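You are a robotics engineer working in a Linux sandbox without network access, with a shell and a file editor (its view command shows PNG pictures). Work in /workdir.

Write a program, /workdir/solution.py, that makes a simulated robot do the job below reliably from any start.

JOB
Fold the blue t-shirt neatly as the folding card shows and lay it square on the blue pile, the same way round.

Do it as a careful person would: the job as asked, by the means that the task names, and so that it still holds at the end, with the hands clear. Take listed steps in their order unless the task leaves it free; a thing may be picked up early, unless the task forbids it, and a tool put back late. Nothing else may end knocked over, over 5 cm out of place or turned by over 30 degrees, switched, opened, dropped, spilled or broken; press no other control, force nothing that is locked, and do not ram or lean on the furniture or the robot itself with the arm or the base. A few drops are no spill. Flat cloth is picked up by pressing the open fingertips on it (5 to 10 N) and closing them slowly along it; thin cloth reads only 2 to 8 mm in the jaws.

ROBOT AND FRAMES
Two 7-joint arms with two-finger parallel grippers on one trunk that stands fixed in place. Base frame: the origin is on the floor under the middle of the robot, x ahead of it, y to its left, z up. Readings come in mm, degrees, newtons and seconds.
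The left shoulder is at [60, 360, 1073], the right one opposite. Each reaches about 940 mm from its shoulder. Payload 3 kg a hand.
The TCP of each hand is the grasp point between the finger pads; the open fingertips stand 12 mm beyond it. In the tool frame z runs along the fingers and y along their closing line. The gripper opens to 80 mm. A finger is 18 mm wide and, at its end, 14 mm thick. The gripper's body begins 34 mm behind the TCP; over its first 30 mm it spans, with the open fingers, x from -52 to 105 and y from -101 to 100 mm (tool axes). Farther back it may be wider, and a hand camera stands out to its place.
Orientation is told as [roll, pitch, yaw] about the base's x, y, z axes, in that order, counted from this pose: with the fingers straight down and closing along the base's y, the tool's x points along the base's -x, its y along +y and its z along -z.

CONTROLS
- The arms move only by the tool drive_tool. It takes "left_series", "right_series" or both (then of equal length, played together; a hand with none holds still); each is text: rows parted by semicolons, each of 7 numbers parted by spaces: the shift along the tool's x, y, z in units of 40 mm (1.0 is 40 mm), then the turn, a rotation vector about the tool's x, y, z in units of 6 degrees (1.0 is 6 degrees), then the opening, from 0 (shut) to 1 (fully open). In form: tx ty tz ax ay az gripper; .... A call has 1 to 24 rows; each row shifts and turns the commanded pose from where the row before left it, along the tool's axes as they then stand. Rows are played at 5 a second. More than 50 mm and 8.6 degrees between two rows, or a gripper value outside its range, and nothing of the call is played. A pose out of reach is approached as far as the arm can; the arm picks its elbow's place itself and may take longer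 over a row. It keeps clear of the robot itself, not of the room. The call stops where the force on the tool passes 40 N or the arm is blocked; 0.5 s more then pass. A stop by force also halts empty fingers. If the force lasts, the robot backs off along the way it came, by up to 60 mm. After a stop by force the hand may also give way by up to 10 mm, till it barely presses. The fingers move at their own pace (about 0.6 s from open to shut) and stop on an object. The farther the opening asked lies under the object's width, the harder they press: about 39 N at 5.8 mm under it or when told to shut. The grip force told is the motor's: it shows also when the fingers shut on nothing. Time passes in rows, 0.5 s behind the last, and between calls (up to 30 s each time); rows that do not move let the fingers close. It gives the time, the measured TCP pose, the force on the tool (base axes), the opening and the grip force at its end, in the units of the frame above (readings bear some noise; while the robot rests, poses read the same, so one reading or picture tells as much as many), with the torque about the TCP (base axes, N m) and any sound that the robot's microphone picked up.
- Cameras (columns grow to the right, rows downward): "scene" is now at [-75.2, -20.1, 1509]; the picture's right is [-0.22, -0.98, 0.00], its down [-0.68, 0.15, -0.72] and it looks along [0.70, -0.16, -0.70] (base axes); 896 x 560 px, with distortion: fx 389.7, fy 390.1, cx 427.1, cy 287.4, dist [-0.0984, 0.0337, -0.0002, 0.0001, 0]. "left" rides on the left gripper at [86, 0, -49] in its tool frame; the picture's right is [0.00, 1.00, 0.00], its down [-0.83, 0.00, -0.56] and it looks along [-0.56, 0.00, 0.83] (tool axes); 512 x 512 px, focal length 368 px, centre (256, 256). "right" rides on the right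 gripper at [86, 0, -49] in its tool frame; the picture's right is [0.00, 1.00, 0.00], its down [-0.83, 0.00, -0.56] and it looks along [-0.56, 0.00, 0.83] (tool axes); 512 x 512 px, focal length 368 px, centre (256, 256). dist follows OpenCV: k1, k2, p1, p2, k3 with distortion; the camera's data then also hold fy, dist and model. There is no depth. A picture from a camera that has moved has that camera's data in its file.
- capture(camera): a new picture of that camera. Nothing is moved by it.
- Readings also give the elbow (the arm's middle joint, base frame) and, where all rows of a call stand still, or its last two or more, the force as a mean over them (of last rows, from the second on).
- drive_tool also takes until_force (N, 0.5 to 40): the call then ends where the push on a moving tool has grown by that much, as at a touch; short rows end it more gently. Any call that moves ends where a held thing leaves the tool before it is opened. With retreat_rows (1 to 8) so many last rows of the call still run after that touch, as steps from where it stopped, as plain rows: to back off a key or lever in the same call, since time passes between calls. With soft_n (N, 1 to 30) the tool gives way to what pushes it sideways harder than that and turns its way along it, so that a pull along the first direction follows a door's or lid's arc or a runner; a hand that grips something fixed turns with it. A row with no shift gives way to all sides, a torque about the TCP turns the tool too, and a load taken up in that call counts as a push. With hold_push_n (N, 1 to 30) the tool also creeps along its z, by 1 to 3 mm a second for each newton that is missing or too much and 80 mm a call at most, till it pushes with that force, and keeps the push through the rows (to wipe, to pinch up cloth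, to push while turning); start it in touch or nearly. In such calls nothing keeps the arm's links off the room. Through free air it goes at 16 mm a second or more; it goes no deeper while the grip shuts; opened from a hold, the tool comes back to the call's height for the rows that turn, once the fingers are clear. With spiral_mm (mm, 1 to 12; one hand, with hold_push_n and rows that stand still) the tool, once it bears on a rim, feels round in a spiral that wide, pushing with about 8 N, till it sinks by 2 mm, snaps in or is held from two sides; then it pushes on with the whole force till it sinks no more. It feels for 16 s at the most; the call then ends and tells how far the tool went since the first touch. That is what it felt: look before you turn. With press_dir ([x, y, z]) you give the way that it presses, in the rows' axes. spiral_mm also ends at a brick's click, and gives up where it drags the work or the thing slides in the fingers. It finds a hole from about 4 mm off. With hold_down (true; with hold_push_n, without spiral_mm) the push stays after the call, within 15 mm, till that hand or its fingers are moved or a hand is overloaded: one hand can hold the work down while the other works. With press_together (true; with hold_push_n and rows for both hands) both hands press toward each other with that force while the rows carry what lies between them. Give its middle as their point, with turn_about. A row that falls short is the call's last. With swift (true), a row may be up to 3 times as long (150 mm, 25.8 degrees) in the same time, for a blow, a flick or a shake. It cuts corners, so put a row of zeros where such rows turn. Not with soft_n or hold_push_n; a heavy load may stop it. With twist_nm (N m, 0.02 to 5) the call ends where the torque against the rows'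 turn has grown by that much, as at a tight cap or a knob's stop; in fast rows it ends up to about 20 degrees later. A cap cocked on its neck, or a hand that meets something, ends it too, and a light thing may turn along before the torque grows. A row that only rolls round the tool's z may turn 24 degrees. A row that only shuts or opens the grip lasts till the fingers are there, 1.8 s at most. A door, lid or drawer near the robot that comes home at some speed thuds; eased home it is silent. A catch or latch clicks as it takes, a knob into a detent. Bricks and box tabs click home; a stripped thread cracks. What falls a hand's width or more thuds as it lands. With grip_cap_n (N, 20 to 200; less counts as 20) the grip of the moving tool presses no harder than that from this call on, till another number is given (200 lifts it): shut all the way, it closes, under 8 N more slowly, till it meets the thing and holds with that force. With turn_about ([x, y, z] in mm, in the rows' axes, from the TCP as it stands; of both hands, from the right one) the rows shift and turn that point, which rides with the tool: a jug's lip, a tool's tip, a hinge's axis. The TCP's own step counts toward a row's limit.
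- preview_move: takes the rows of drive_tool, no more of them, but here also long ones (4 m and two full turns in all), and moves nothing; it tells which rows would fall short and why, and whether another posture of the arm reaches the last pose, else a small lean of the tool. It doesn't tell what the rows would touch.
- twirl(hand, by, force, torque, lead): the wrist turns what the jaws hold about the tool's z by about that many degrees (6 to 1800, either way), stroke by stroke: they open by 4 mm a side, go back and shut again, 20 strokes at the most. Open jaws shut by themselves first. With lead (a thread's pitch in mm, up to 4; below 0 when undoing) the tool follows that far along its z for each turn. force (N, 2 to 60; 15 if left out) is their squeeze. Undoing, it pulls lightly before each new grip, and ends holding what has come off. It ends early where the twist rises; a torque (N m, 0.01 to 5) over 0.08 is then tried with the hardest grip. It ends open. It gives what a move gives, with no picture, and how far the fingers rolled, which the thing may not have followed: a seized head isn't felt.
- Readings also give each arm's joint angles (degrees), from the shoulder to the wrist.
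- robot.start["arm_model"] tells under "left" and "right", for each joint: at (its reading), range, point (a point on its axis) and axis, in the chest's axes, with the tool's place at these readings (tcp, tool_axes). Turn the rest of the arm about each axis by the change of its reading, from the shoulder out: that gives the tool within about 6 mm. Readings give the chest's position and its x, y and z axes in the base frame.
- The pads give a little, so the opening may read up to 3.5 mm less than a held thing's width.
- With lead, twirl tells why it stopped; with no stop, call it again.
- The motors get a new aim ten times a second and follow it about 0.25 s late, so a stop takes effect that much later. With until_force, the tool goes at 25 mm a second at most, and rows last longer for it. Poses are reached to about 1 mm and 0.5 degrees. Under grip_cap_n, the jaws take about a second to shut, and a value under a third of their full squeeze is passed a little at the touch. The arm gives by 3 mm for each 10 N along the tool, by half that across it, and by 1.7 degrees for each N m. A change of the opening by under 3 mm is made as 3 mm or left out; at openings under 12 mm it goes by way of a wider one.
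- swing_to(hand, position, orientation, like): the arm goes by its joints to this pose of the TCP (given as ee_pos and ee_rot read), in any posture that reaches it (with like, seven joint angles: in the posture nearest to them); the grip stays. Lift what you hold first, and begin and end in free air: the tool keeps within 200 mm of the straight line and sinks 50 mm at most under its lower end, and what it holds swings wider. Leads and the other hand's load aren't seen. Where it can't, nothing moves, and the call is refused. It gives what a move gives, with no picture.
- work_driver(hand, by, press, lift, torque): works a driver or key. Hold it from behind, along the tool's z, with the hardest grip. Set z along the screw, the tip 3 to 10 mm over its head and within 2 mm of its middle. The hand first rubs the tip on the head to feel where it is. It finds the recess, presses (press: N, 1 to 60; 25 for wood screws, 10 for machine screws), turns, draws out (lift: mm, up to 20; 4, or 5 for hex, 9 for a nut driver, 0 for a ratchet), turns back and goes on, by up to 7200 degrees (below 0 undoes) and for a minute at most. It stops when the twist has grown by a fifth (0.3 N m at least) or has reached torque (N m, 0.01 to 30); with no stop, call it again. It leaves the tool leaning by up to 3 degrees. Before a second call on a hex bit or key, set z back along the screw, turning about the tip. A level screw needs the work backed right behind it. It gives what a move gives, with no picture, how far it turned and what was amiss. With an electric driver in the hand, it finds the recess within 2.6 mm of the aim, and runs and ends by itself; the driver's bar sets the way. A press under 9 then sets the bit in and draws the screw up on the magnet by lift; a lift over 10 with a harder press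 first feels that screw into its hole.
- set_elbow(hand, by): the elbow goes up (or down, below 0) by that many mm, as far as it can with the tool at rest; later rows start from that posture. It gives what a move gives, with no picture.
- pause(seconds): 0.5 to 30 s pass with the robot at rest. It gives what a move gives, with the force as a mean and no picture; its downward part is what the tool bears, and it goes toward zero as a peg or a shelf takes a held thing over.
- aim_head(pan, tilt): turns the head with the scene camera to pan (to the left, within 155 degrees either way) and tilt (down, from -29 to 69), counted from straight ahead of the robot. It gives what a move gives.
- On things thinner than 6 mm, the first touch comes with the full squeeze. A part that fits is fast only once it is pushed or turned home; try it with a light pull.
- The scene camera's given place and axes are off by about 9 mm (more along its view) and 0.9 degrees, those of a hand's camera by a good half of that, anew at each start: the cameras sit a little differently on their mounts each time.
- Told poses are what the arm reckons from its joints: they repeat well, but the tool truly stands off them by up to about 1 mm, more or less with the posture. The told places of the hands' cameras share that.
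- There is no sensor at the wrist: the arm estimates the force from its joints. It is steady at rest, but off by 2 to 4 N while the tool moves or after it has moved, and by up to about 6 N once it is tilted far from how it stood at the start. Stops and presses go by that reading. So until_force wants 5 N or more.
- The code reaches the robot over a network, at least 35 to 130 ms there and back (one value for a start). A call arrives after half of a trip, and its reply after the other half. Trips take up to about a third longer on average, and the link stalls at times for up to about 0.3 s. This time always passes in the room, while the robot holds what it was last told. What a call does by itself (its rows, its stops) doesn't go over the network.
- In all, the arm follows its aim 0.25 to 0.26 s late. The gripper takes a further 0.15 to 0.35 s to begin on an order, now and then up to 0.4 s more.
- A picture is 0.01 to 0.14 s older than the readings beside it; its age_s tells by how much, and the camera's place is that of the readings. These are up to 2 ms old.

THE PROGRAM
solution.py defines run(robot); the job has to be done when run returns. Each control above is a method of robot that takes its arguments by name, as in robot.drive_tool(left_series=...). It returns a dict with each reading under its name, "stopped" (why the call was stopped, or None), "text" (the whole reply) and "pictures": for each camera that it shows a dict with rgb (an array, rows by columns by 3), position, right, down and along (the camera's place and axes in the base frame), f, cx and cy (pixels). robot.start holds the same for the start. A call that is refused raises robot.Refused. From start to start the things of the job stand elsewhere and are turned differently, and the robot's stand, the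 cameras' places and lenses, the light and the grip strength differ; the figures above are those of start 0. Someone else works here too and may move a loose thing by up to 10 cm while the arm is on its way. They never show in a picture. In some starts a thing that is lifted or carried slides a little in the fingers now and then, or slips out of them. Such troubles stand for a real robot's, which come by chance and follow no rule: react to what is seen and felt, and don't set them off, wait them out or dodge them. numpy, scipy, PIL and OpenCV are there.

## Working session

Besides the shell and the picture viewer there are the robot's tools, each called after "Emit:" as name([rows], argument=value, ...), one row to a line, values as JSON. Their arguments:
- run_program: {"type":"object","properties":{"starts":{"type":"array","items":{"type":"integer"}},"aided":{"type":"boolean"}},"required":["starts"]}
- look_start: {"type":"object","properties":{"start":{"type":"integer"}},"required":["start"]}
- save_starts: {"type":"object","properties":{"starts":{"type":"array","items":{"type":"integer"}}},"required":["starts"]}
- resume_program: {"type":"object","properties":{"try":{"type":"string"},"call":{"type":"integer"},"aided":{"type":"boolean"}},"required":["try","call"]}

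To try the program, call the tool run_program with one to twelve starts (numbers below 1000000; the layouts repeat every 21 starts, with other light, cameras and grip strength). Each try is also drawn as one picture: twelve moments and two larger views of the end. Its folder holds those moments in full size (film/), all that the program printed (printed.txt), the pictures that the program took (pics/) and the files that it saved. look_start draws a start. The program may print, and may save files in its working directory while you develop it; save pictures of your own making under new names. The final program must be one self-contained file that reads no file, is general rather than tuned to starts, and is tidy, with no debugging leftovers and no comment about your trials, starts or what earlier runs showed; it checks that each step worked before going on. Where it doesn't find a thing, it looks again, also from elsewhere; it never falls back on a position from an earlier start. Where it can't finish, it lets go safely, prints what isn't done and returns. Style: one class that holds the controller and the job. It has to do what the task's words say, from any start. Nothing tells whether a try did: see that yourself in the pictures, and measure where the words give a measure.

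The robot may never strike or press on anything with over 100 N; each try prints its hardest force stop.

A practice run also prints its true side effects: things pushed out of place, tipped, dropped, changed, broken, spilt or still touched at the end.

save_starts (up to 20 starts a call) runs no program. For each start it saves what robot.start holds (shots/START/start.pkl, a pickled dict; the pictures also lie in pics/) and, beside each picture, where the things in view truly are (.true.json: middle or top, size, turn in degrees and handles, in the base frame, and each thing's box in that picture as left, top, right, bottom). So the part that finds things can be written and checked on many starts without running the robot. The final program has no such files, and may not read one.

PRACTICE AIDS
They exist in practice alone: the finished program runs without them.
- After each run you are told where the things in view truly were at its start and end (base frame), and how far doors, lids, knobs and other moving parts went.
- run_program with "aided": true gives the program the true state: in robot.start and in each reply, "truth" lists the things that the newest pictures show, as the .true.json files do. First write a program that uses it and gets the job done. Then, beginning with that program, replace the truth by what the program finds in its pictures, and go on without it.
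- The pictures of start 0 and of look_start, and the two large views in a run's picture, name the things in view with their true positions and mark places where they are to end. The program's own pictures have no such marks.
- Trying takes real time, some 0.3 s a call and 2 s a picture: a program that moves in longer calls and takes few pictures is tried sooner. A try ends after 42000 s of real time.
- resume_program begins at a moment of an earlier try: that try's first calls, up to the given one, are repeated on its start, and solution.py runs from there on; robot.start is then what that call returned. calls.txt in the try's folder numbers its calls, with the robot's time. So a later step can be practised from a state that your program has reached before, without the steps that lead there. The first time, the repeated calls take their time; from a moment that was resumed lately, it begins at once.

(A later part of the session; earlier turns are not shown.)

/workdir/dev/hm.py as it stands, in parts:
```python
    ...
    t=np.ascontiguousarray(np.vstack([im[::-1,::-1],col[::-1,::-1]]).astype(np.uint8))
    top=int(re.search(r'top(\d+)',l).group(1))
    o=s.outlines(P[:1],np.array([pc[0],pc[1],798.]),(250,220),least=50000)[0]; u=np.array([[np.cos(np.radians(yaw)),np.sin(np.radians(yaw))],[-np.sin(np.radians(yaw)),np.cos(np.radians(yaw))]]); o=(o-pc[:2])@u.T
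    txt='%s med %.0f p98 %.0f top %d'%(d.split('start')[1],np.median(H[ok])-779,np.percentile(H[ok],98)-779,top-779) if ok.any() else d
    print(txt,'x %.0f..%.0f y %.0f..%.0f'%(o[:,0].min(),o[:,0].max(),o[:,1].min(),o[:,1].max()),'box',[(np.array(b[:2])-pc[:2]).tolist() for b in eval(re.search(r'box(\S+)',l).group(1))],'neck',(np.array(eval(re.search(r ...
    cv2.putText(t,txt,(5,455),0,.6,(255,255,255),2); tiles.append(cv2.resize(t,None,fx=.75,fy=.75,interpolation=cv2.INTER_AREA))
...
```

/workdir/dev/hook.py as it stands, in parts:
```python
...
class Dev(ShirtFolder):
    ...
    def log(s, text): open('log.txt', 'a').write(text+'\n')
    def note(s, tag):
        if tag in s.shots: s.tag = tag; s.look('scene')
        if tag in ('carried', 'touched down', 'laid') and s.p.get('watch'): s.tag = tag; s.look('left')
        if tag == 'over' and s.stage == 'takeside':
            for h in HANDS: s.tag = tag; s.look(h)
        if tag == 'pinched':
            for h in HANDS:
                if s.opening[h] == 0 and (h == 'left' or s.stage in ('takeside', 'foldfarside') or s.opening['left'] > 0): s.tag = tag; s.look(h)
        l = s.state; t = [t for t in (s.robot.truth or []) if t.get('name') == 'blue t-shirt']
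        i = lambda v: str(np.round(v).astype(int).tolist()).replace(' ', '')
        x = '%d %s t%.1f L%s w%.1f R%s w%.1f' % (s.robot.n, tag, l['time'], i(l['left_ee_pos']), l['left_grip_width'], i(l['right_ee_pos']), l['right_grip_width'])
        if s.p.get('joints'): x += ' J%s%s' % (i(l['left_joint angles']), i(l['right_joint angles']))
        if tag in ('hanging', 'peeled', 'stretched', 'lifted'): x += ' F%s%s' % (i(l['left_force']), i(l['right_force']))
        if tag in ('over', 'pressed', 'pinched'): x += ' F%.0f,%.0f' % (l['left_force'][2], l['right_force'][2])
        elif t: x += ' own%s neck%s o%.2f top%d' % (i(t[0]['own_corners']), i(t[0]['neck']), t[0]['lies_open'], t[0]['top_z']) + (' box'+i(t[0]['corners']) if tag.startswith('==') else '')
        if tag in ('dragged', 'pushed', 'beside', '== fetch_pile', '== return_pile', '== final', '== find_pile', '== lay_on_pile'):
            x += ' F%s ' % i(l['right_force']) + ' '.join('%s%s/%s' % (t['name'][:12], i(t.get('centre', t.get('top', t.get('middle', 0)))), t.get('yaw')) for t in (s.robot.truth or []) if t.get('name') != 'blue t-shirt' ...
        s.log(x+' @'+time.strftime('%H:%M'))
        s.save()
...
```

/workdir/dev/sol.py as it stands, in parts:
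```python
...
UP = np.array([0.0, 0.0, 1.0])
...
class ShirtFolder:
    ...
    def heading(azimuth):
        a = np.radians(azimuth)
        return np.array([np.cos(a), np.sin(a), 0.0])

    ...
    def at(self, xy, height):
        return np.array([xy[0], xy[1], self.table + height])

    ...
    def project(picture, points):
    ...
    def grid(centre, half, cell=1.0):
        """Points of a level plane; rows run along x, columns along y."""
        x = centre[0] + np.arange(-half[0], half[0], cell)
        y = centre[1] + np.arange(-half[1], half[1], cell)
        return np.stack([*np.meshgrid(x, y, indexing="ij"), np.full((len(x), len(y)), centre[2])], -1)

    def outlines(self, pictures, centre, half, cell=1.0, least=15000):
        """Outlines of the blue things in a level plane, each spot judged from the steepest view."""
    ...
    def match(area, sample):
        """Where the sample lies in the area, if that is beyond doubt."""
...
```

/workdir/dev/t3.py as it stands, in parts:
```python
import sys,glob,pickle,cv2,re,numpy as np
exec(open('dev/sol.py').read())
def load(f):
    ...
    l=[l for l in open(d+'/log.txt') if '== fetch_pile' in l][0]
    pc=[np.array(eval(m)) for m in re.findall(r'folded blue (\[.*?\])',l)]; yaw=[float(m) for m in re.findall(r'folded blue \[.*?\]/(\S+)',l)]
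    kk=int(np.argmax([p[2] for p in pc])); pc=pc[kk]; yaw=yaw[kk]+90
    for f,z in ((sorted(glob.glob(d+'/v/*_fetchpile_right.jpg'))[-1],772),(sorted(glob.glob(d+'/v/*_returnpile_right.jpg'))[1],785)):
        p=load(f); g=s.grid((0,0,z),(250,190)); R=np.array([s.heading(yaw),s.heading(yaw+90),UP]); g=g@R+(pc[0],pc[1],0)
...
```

View /workdir/pics/a.jpg

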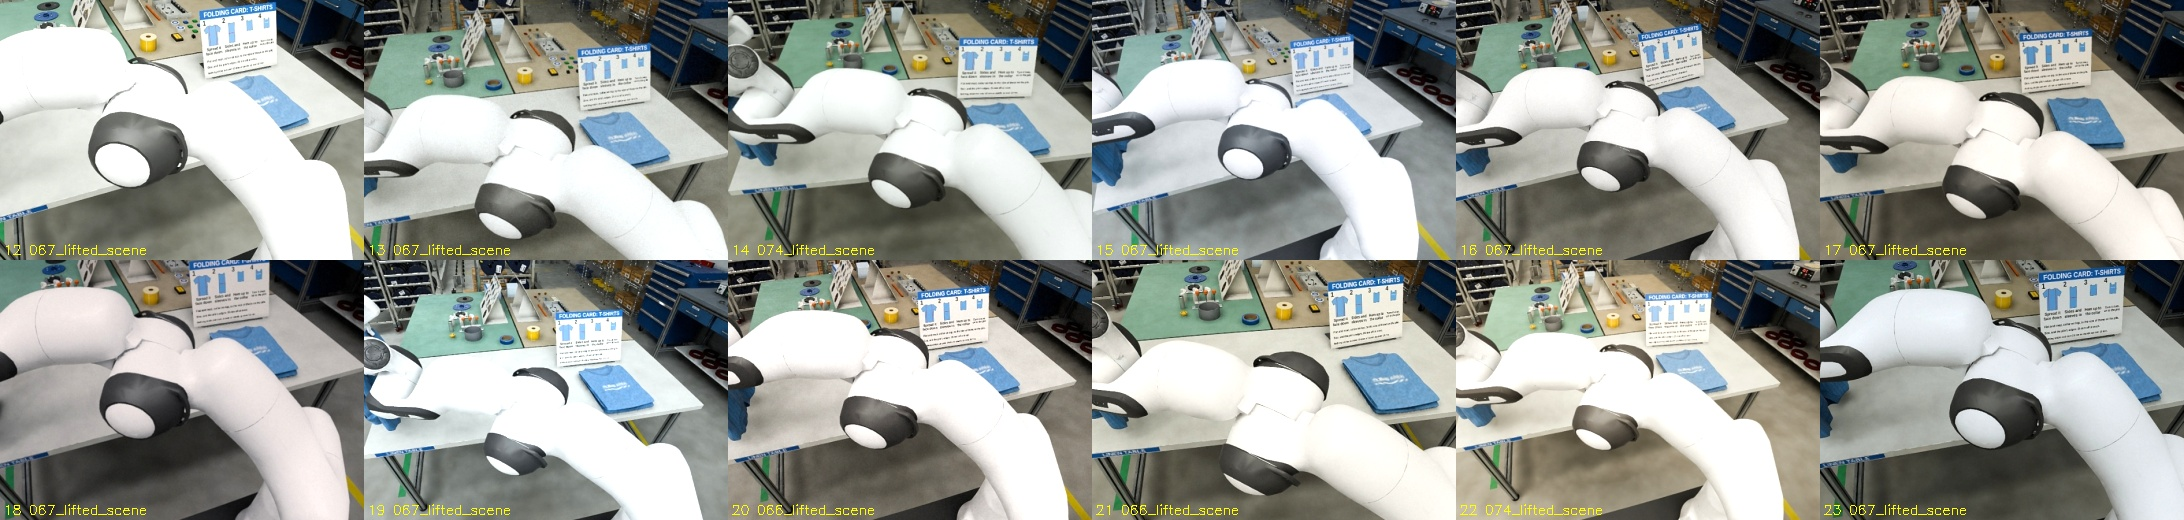

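```bash
cd /workdir; cat > dev/tw.py <<'E'
import re,glob,sys,numpy as np
from scipy.spatial.transform import Rotation as R
def calls(d):
    T=open(d+'/texts.txt').read().split('\n#'); out={}
    for t in T:
        n=int(t.lstrip('#').split()[0]); g=lambda k:np.array(eval(re.search(k+r': (.*)',t).group(1)))
        try: out[n]={h:(g(h+'_ee_pos'),R.from_euler('xyz',g(h+'_ee_rot'),degrees=True).as_matrix()@np.diag([-1.,1,-1]),g(h+'_force')) for h in('left','right')}
        except Exception: pass
    return out
if __name__=='__main__':
  for d in sorted(glob.glob('runs/%s_start*'%sys.argv[1]),key=lambda d:int(d.split('start')[1])):
    C=calls(d); L=open(d+'/log.txt').read().split('\n'); at=lambda n:C[max(k for k in C if k<=n)]
    txt=d.split('start')[1]+' '+' '.join(re.findall(r": (\d+)[,}]",L[0][L[0].find('inset'):]))
    pin=[]
    for l in L:
        m=re.match(r'(\d+) (pinched|lifted|carried)',l)
        if not m: continue
        c=at(int(m.group(1))); u=c['left'][0]+12*c['left'][1][:,2]-c['right'][0]-12*c['right'][1][:,2]; sp=np.linalg.norm(u); u/=sp
        a={h:np.degrees(np.arcsin(c[h][1][:,2]@u)) for h in c}
        if m.group(2)=='pinched': pin.append((a,sp))
        else: txt+=' | %s L%4.0f R%4.0f sp%4.0f/%3.0f'%(m.group(2)[:4],pin[-1][0]['left']-a['left'],a['right']-pin[-1][0]['right'],sp-pin[-1][1],sp)
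    print(txt)
E
python dev/tw.py 030; for x in "14 99" "15 97" "16 59" "16 80"; do set -- $x; awk "/^#$2 /{p=1} /^#/{if(\$0!~/^#$2 /)p=0} p" runs/030_start$1/texts.txt | grep -E "^#|force:|width|pos|stopped" | cut -c1-200 | tr '\n' ' '; echo; done
```

```text
12 42 42 8 6 | lift L   8 R   4 sp  -4/177 | lift L   2 R  -1 sp  -3/176 | carr L   9 R  -1 sp  -3/175
13 52 52 8 6 | lift L   8 R  10 sp  -2/168 | lift L   3 R   0 sp  -4/168 | carr L  23 R  -2 sp  -6/167
14 42 42 14 6 | lift L   7 R   7 sp  -1/174 | lift L   3 R  -1 sp  -2/182 | carr L  25 R  -2 sp  -1/183
15 52 52 14 6 | lift L   7 R   4 sp  -1/173 | lift L   1 R  -1 sp  -2/180 | carr L  16 R  -0 sp  -2/180
16 42 42 20 6 | lift L   8 R   6 sp  -1/179 | lift L   0 R   0 sp  -5/179 | carr L  23 R  -2 sp  -5/179
17 52 52 20 6 | lift L   5 R   9 sp  -3/142 | lift L   0 R  -0 sp   0/154 | carr L  22 R  -2 sp  -2/152
18 42 42 8 14 | lift L   9 R   2 sp  -2/178 | lift L   6 R  -2 sp  -0/181 | carr L  10 R  -2 sp  -2/179
19 52 52 8 14 | lift L   8 R   8 sp  -2/159 | lift L   0 R  -0 sp  -2/161 | carr L  21 R  -2 sp  -2/161
20 42 42 14 14 | lift L   6 R   3 sp  -2/192 | lift L   2 R  -0 sp  -0/193 | carr L  16 R  -2 sp   0/194
21 52 52 14 14 | lift L   5 R   8 sp  -1/161 | lift L   1 R   0 sp  -2/160 | carr L  22 R  -1 sp  -1/161
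22 42 42 20 14 | lift L   8 R   8 sp  -0/177 | lift L   2 R  -1 sp  -2/179 | carr L  25 R  -2 sp  -4/177
23 52 52 20 14 | lift L  10 R   4 sp  -1/168 | lift L   5 R   0 sp  -3/166 | carr L  22 R  -2 sp  -4/166
#99 drive_tool {'hold_push_n': '8', 'right_series': '0.0000 0.0000 0.0000 0.0000 0.0000 0.0000 0.6000; 0.0000 0.0'} left_ee_pos: [737.0, 270.6, 1001.5] left_force: [0.5, -2.5, -0.1] left_mean force: [0.48, -2.51, -0.04] left_grip_width: 63.7 left_grip_force: 0.0 right_ee_pos: [624.3, 13.7, 762.7] right_force: [0.1, -0.4, 3.9] right_mean force: [-0.12, 2.04, 7.31] right_grip_width: 14.7 right_grip_force: 3.1 chest position: [-0.3, 0.0, 1073.1] stopped in row 3 (right hand): the held thing left the tool; 
#97 drive_tool {'hold_push_n': '8', 'left_series': '0.0000 0.0000 0.0000 0.0000 0.0000 0.0000 0.6000; 0.0000 0.0'} left_ee_pos: [768.4, 25.7, 760.4] left_force: [-0.6, 0.2, 3.3] left_mean force: [-0.48, 0.46, 7.9] left_grip_width: 14.6 left_grip_force: 10.7 right_ee_pos: [581.5, 27.8, 764.1] right_force: [0.5, -0.8, 2.1] right_mean force: [0.5, -0.85, 2.67] right_grip_width: 7.0 right_grip_force: 29.9 chest position: [0.1, -0.0, 1073.0] stopped in row 3 (left hand): the  
#59 drive_tool {'hold_push_n': '8', 'right_series': '0.0000 0.0000 0.0000 0.0000 0.0000 0.0000 0.6000; 0.0000 0.0'} left_ee_pos: [729.2, 287.6, 1000.1] left_force: [-1.0, -0.7, 0.2] left_mean force: [-0.85, -0.8, 0.07] left_grip_width: 63.9 left_grip_force: 0.0 right_ee_pos: [619.4, 32.1, 759.7] right_force: [0.8, -4.1, 2.0] right_mean force: [-0.37, -1.98, 8.12] right_grip_width: 16.3 right_grip_force: 1.0 chest position: [0.1, -0.2, 1073.0] stopped in row 3 (right hand): the held thing left the tool 
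#80 drive_tool {'hold_push_n': '14', 'right_series': '-0.0302 0.0466 0.0000 0.0000 0.0000 -0.0265 1.0000; -0.0911 '} left_ee_pos: [500.8, 450.4, 1100.2] left_force: [-0.9, -1.4, 0.0] left_grip_width: 24.1 left_grip_force: 0.1 right_ee_pos: [754.9, -642.4, 789.4] right_force: [-2.0, -1.9, 1.2] right_grip_width: 79.7 right_grip_force: 0.0 chest position: [0.1, -0.1, 1073.0] stopped in row 5 (right hand): the force on the tool passed its limit at 40 N (the rea 
```

```bash
cd /workdir
cat > dev/ev.py <<'E'
"""top views and height maps in the pile's frame: ev.py batch [cols]"""
import sys,glob,pickle,cv2,re,numpy as np
exec(open('dev/sol.py').read())
def load(f):
    p=pickle.load(open(f[:-4]+'.cam','rb')); p['rgb']=cv2.imread(f)[...,::-1]; p['free']=np.unpackbits(p['free']).reshape(p['rgb'].shape[:2]); return p
s=ShirtFolder.__new__(ShirtFolder); tiles=[]; hts=[]
for d in sorted(glob.glob('runs/%s_start*'%sys.argv[1]),key=lambda d:int(d.split('start')[1])):
    fs=sorted(glob.glob(d+'/v/*_returnpile_right.jpg')); L=open(d+'/log.txt').read().split('\n')
    l=[l for l in L if '== return_pile' in l or '== final' in l]
    if len(fs)<2 or not l: print(d,'unfinished'); continue
    l=l[0]
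    pc=[np.array(eval(m)) for m in re.findall(r'folded blue (\[.*?\])',l)]; yaw=[float(m) for m in re.findall(r'folded blue \[.*?\]/(\S+)',l)]
    k=int(np.argmax([p[2] for p in pc])); pc=pc[k]; yaw=yaw[k]+90
    P=[load(fs[-1]),load(fs[-2])]; A=np.array([s.heading(yaw),s.heading(yaw+90),UP]); flat=s.grid((0,0,0),(225,180))@A+(pc[0],pc[1],0)
    zs=np.arange(765,835,1.5); cost=[]
    for z in zs:
        v=[]
        for p in P:
            g=cv2.remap(np.log(p['rgb'].sum(2,dtype=np.float32)+30),s.project(p,flat+z*UP),None,cv2.INTER_LINEAR); g=cv2.GaussianBlur(g,(0,0),.9); g-=cv2.GaussianBlur(g,(0,0),4); v.append(g/np.sqrt(cv2.GaussianBlur(g*g,(0,0),5)+1e-6))
        cost.append(cv2.GaussianBlur(v[0]*v[1],(0,0),7))
    cost=np.array(cost); H=zs[cost.argmax(0)]-779; q=cost.max(0)
    px=s.project(P[0],flat+792*UP); im=cv2.remap(np.ascontiguousarray(P[0]['rgb'][...,::-1]),px,None,cv2.INTER_LINEAR); im=cv2.convertScaleAbs(im,alpha=190/np.percentile(im[100:350,80:280,0],60))
    o=(s.outlines(P[:1],np.array([pc[0],pc[1],792.]),(250,220),least=50000)[0]-pc[:2])@A[:2,:2].T
    m=np.zeros(H.shape,np.uint8); cv2.fillPoly(m,[(o[:,::-1]+(180,225)).astype(np.int32)],1)
    ok=(cv2.erode(m,np.ones((15,15)))>0)&(q>.3)
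    col=cv2.applyColorMap(np.clip(H*255/45,0,255).astype(np.uint8),cv2.COLORMAP_JET)*ok[...,None]
    for t in (im,col): cv2.rectangle(t,(180-143,225-186),(180+143,225+186),(0,255,255),1)
    top=int(re.search(r'top(\d+)',l).group(1))-779; med=np.median(H[ok]); neck=(np.array(eval(re.search(r'neck(\S+)',l).group(1)))-pc)@A.T
    side=lambda sg:np.array([(sg*o[abs(o[:,0]-x)<3,1]).max() for x in range(-160,110,10)]); le,ri=side(1),side(-1)
    ne=np.array([o[abs(o[:,1]-y)<3,0].min() for y in range(-110,111,10)])
    par=' '.join(re.findall(r": ([-\d.]+)[,}]",L[0][L[0].find('),')+1:]))
    print('%-4s %-22s med %2.0f p99 %2.0f top %2d up %2.0f | near %4.0f/%4.0f neck %3.0f,%3.0f | left %3.0f/%3.0f right %3.0f/%3.0f'%(d.split('start')[1],par,med,np.percentile(H[ok],99),top,top-med,np.median(ne),ne.min(),*neck[:2],np.median(le),le.max(),np.median(ri),ri.max()))
    for t,out in ((im,tiles),(col,hts)):
        t=np.ascontiguousarray(t[::-1,::-1]).astype(np.uint8); cv2.putText(t,d.split('start')[1]+' ('+par+') up %.0f'%(top-med),(5,20),0,.55,(0,0,255) if out is tiles else (255,255,255),2); out.append(t)
for out,f,sc in ((tiles,'a',.9),(hts,'b',.6)):
    while len(out)%6: out.append(out[0]*0)
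    cv2.imwrite('pics/%s.jpg'%f,cv2.resize(np.vstack([np.hstack(out[i:i+6]) for i in range(0,len(out),6)]),None,fx=sc,fy=sc,interpolation=cv2.INTER_AREA))
E
python dev/ev.py 030
```

```text
12   1 42 42 8 6            med 25 p99 43 top 45 up 20 | near -195/-202 neck 158,-22 | left 129/134 right 157/165
13   1 52 52 8 6            med 22 p99 44 top 48 up 26 | near -196/-204 neck 122, 22 | left 149/151 right 144/145
14   1 42 42 14 6           med 22 p99 55 top 38 up 16 | near -195/-199 neck 147, 12 | left 140/147 right 148/163
15   1 52 52 14 6           med 22 p99 36 top 38 up 16 | near -207/-216 neck 130, 16 | left 146/159 right 146/148
16   1 42 42 20 6           med 20 p99 50 top 41 up 20 | near -199/-221 neck 119, 16 | left 136/149 right 149/153
17   1 52 52 20 6           med 24 p99 40 top 43 up 20 | near -207/-211 neck 130, 18 | left 134/140 right 138/140
18   1 42 42 8 14           med 26 p99 55 top 43 up 16 | near -205/-212 neck 131, 14 | left 134/142 right 148/158
19   1 52 52 8 14           med 22 p99 37 top 37 up 15 | near -203/-208 neck 114,  3 | left 141/144 right 143/149
20   1 42 42 14 14          med 22 p99 55 top 40 up 18 | near -206/-214 neck 123, -3 | left 143/150 right 153/156
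21   1 52 52 14 14          med 24 p99 42 top 47 up 24 | near -194/-202 neck 149, -7 | left 128/138 right 148/150
22   1 42 42 20 14          med 22 p99 54 top 38 up 16 | near -203/-211 neck 130, 23 | left 144/149 right 142/146
23   1 52 52 20 14          med 26 p99 55 top 42 up 16 | near -207/-220 neck 137, 17 | left 146/155 right 140/143
```

View /workdir/pics/a.jpg

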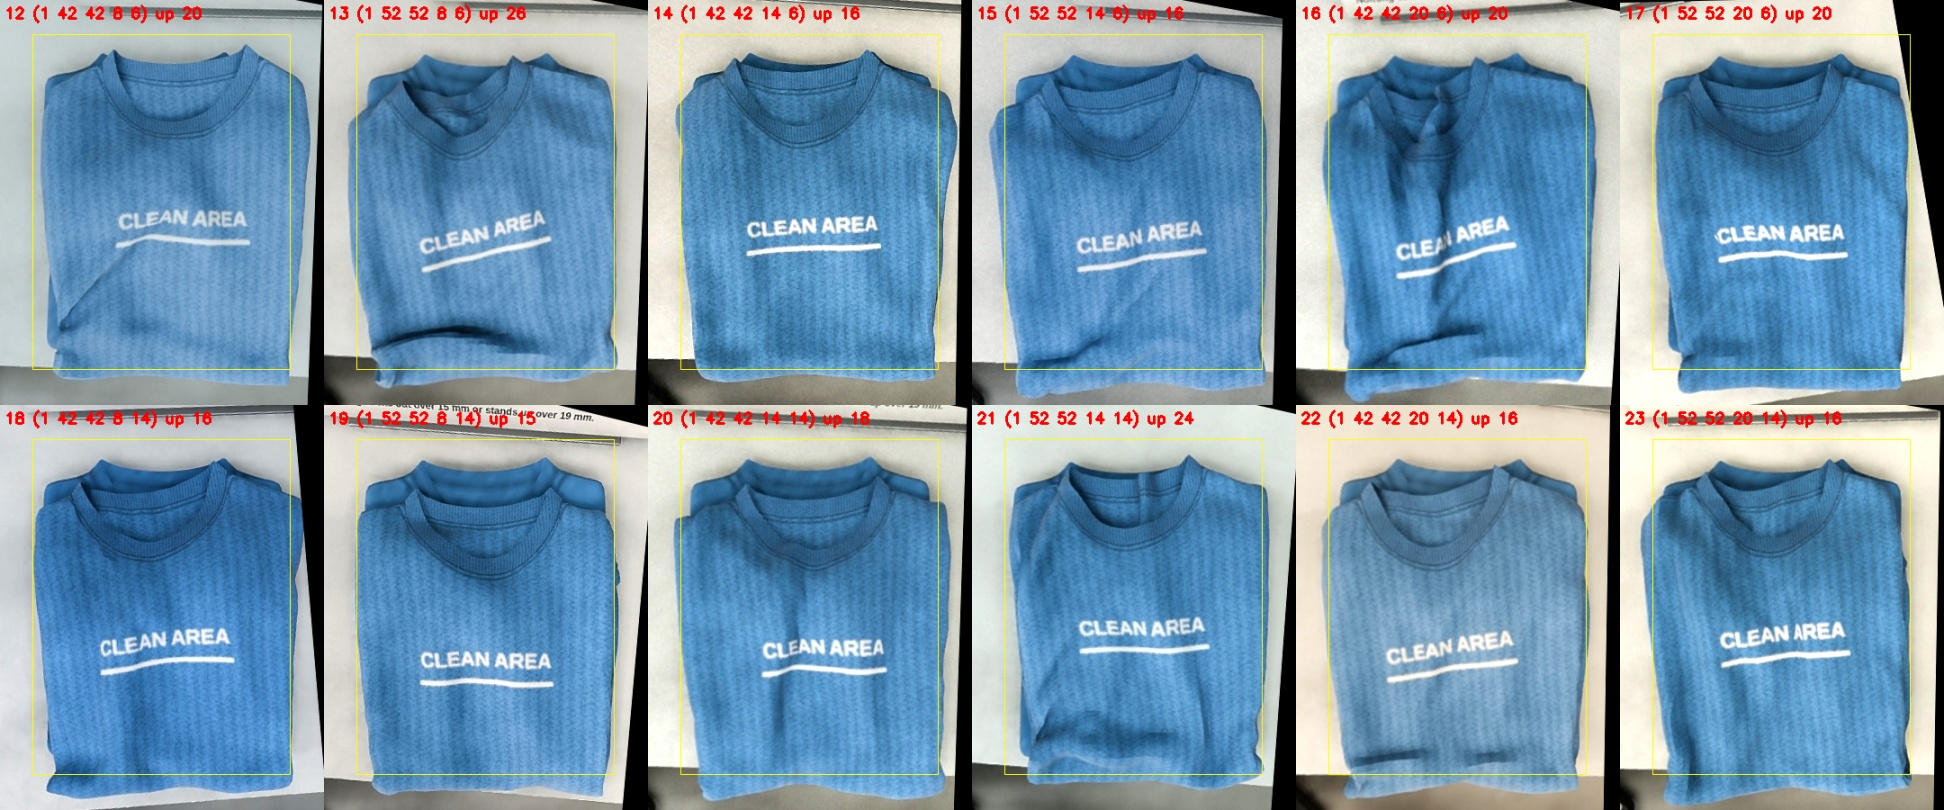

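```bash
cd /workdir; python dev/s.py 030_start12,030_start13,030_start18 "takeside_left,over_left,takeside_right,over_right" 4 330
```

```text
(no output)
```

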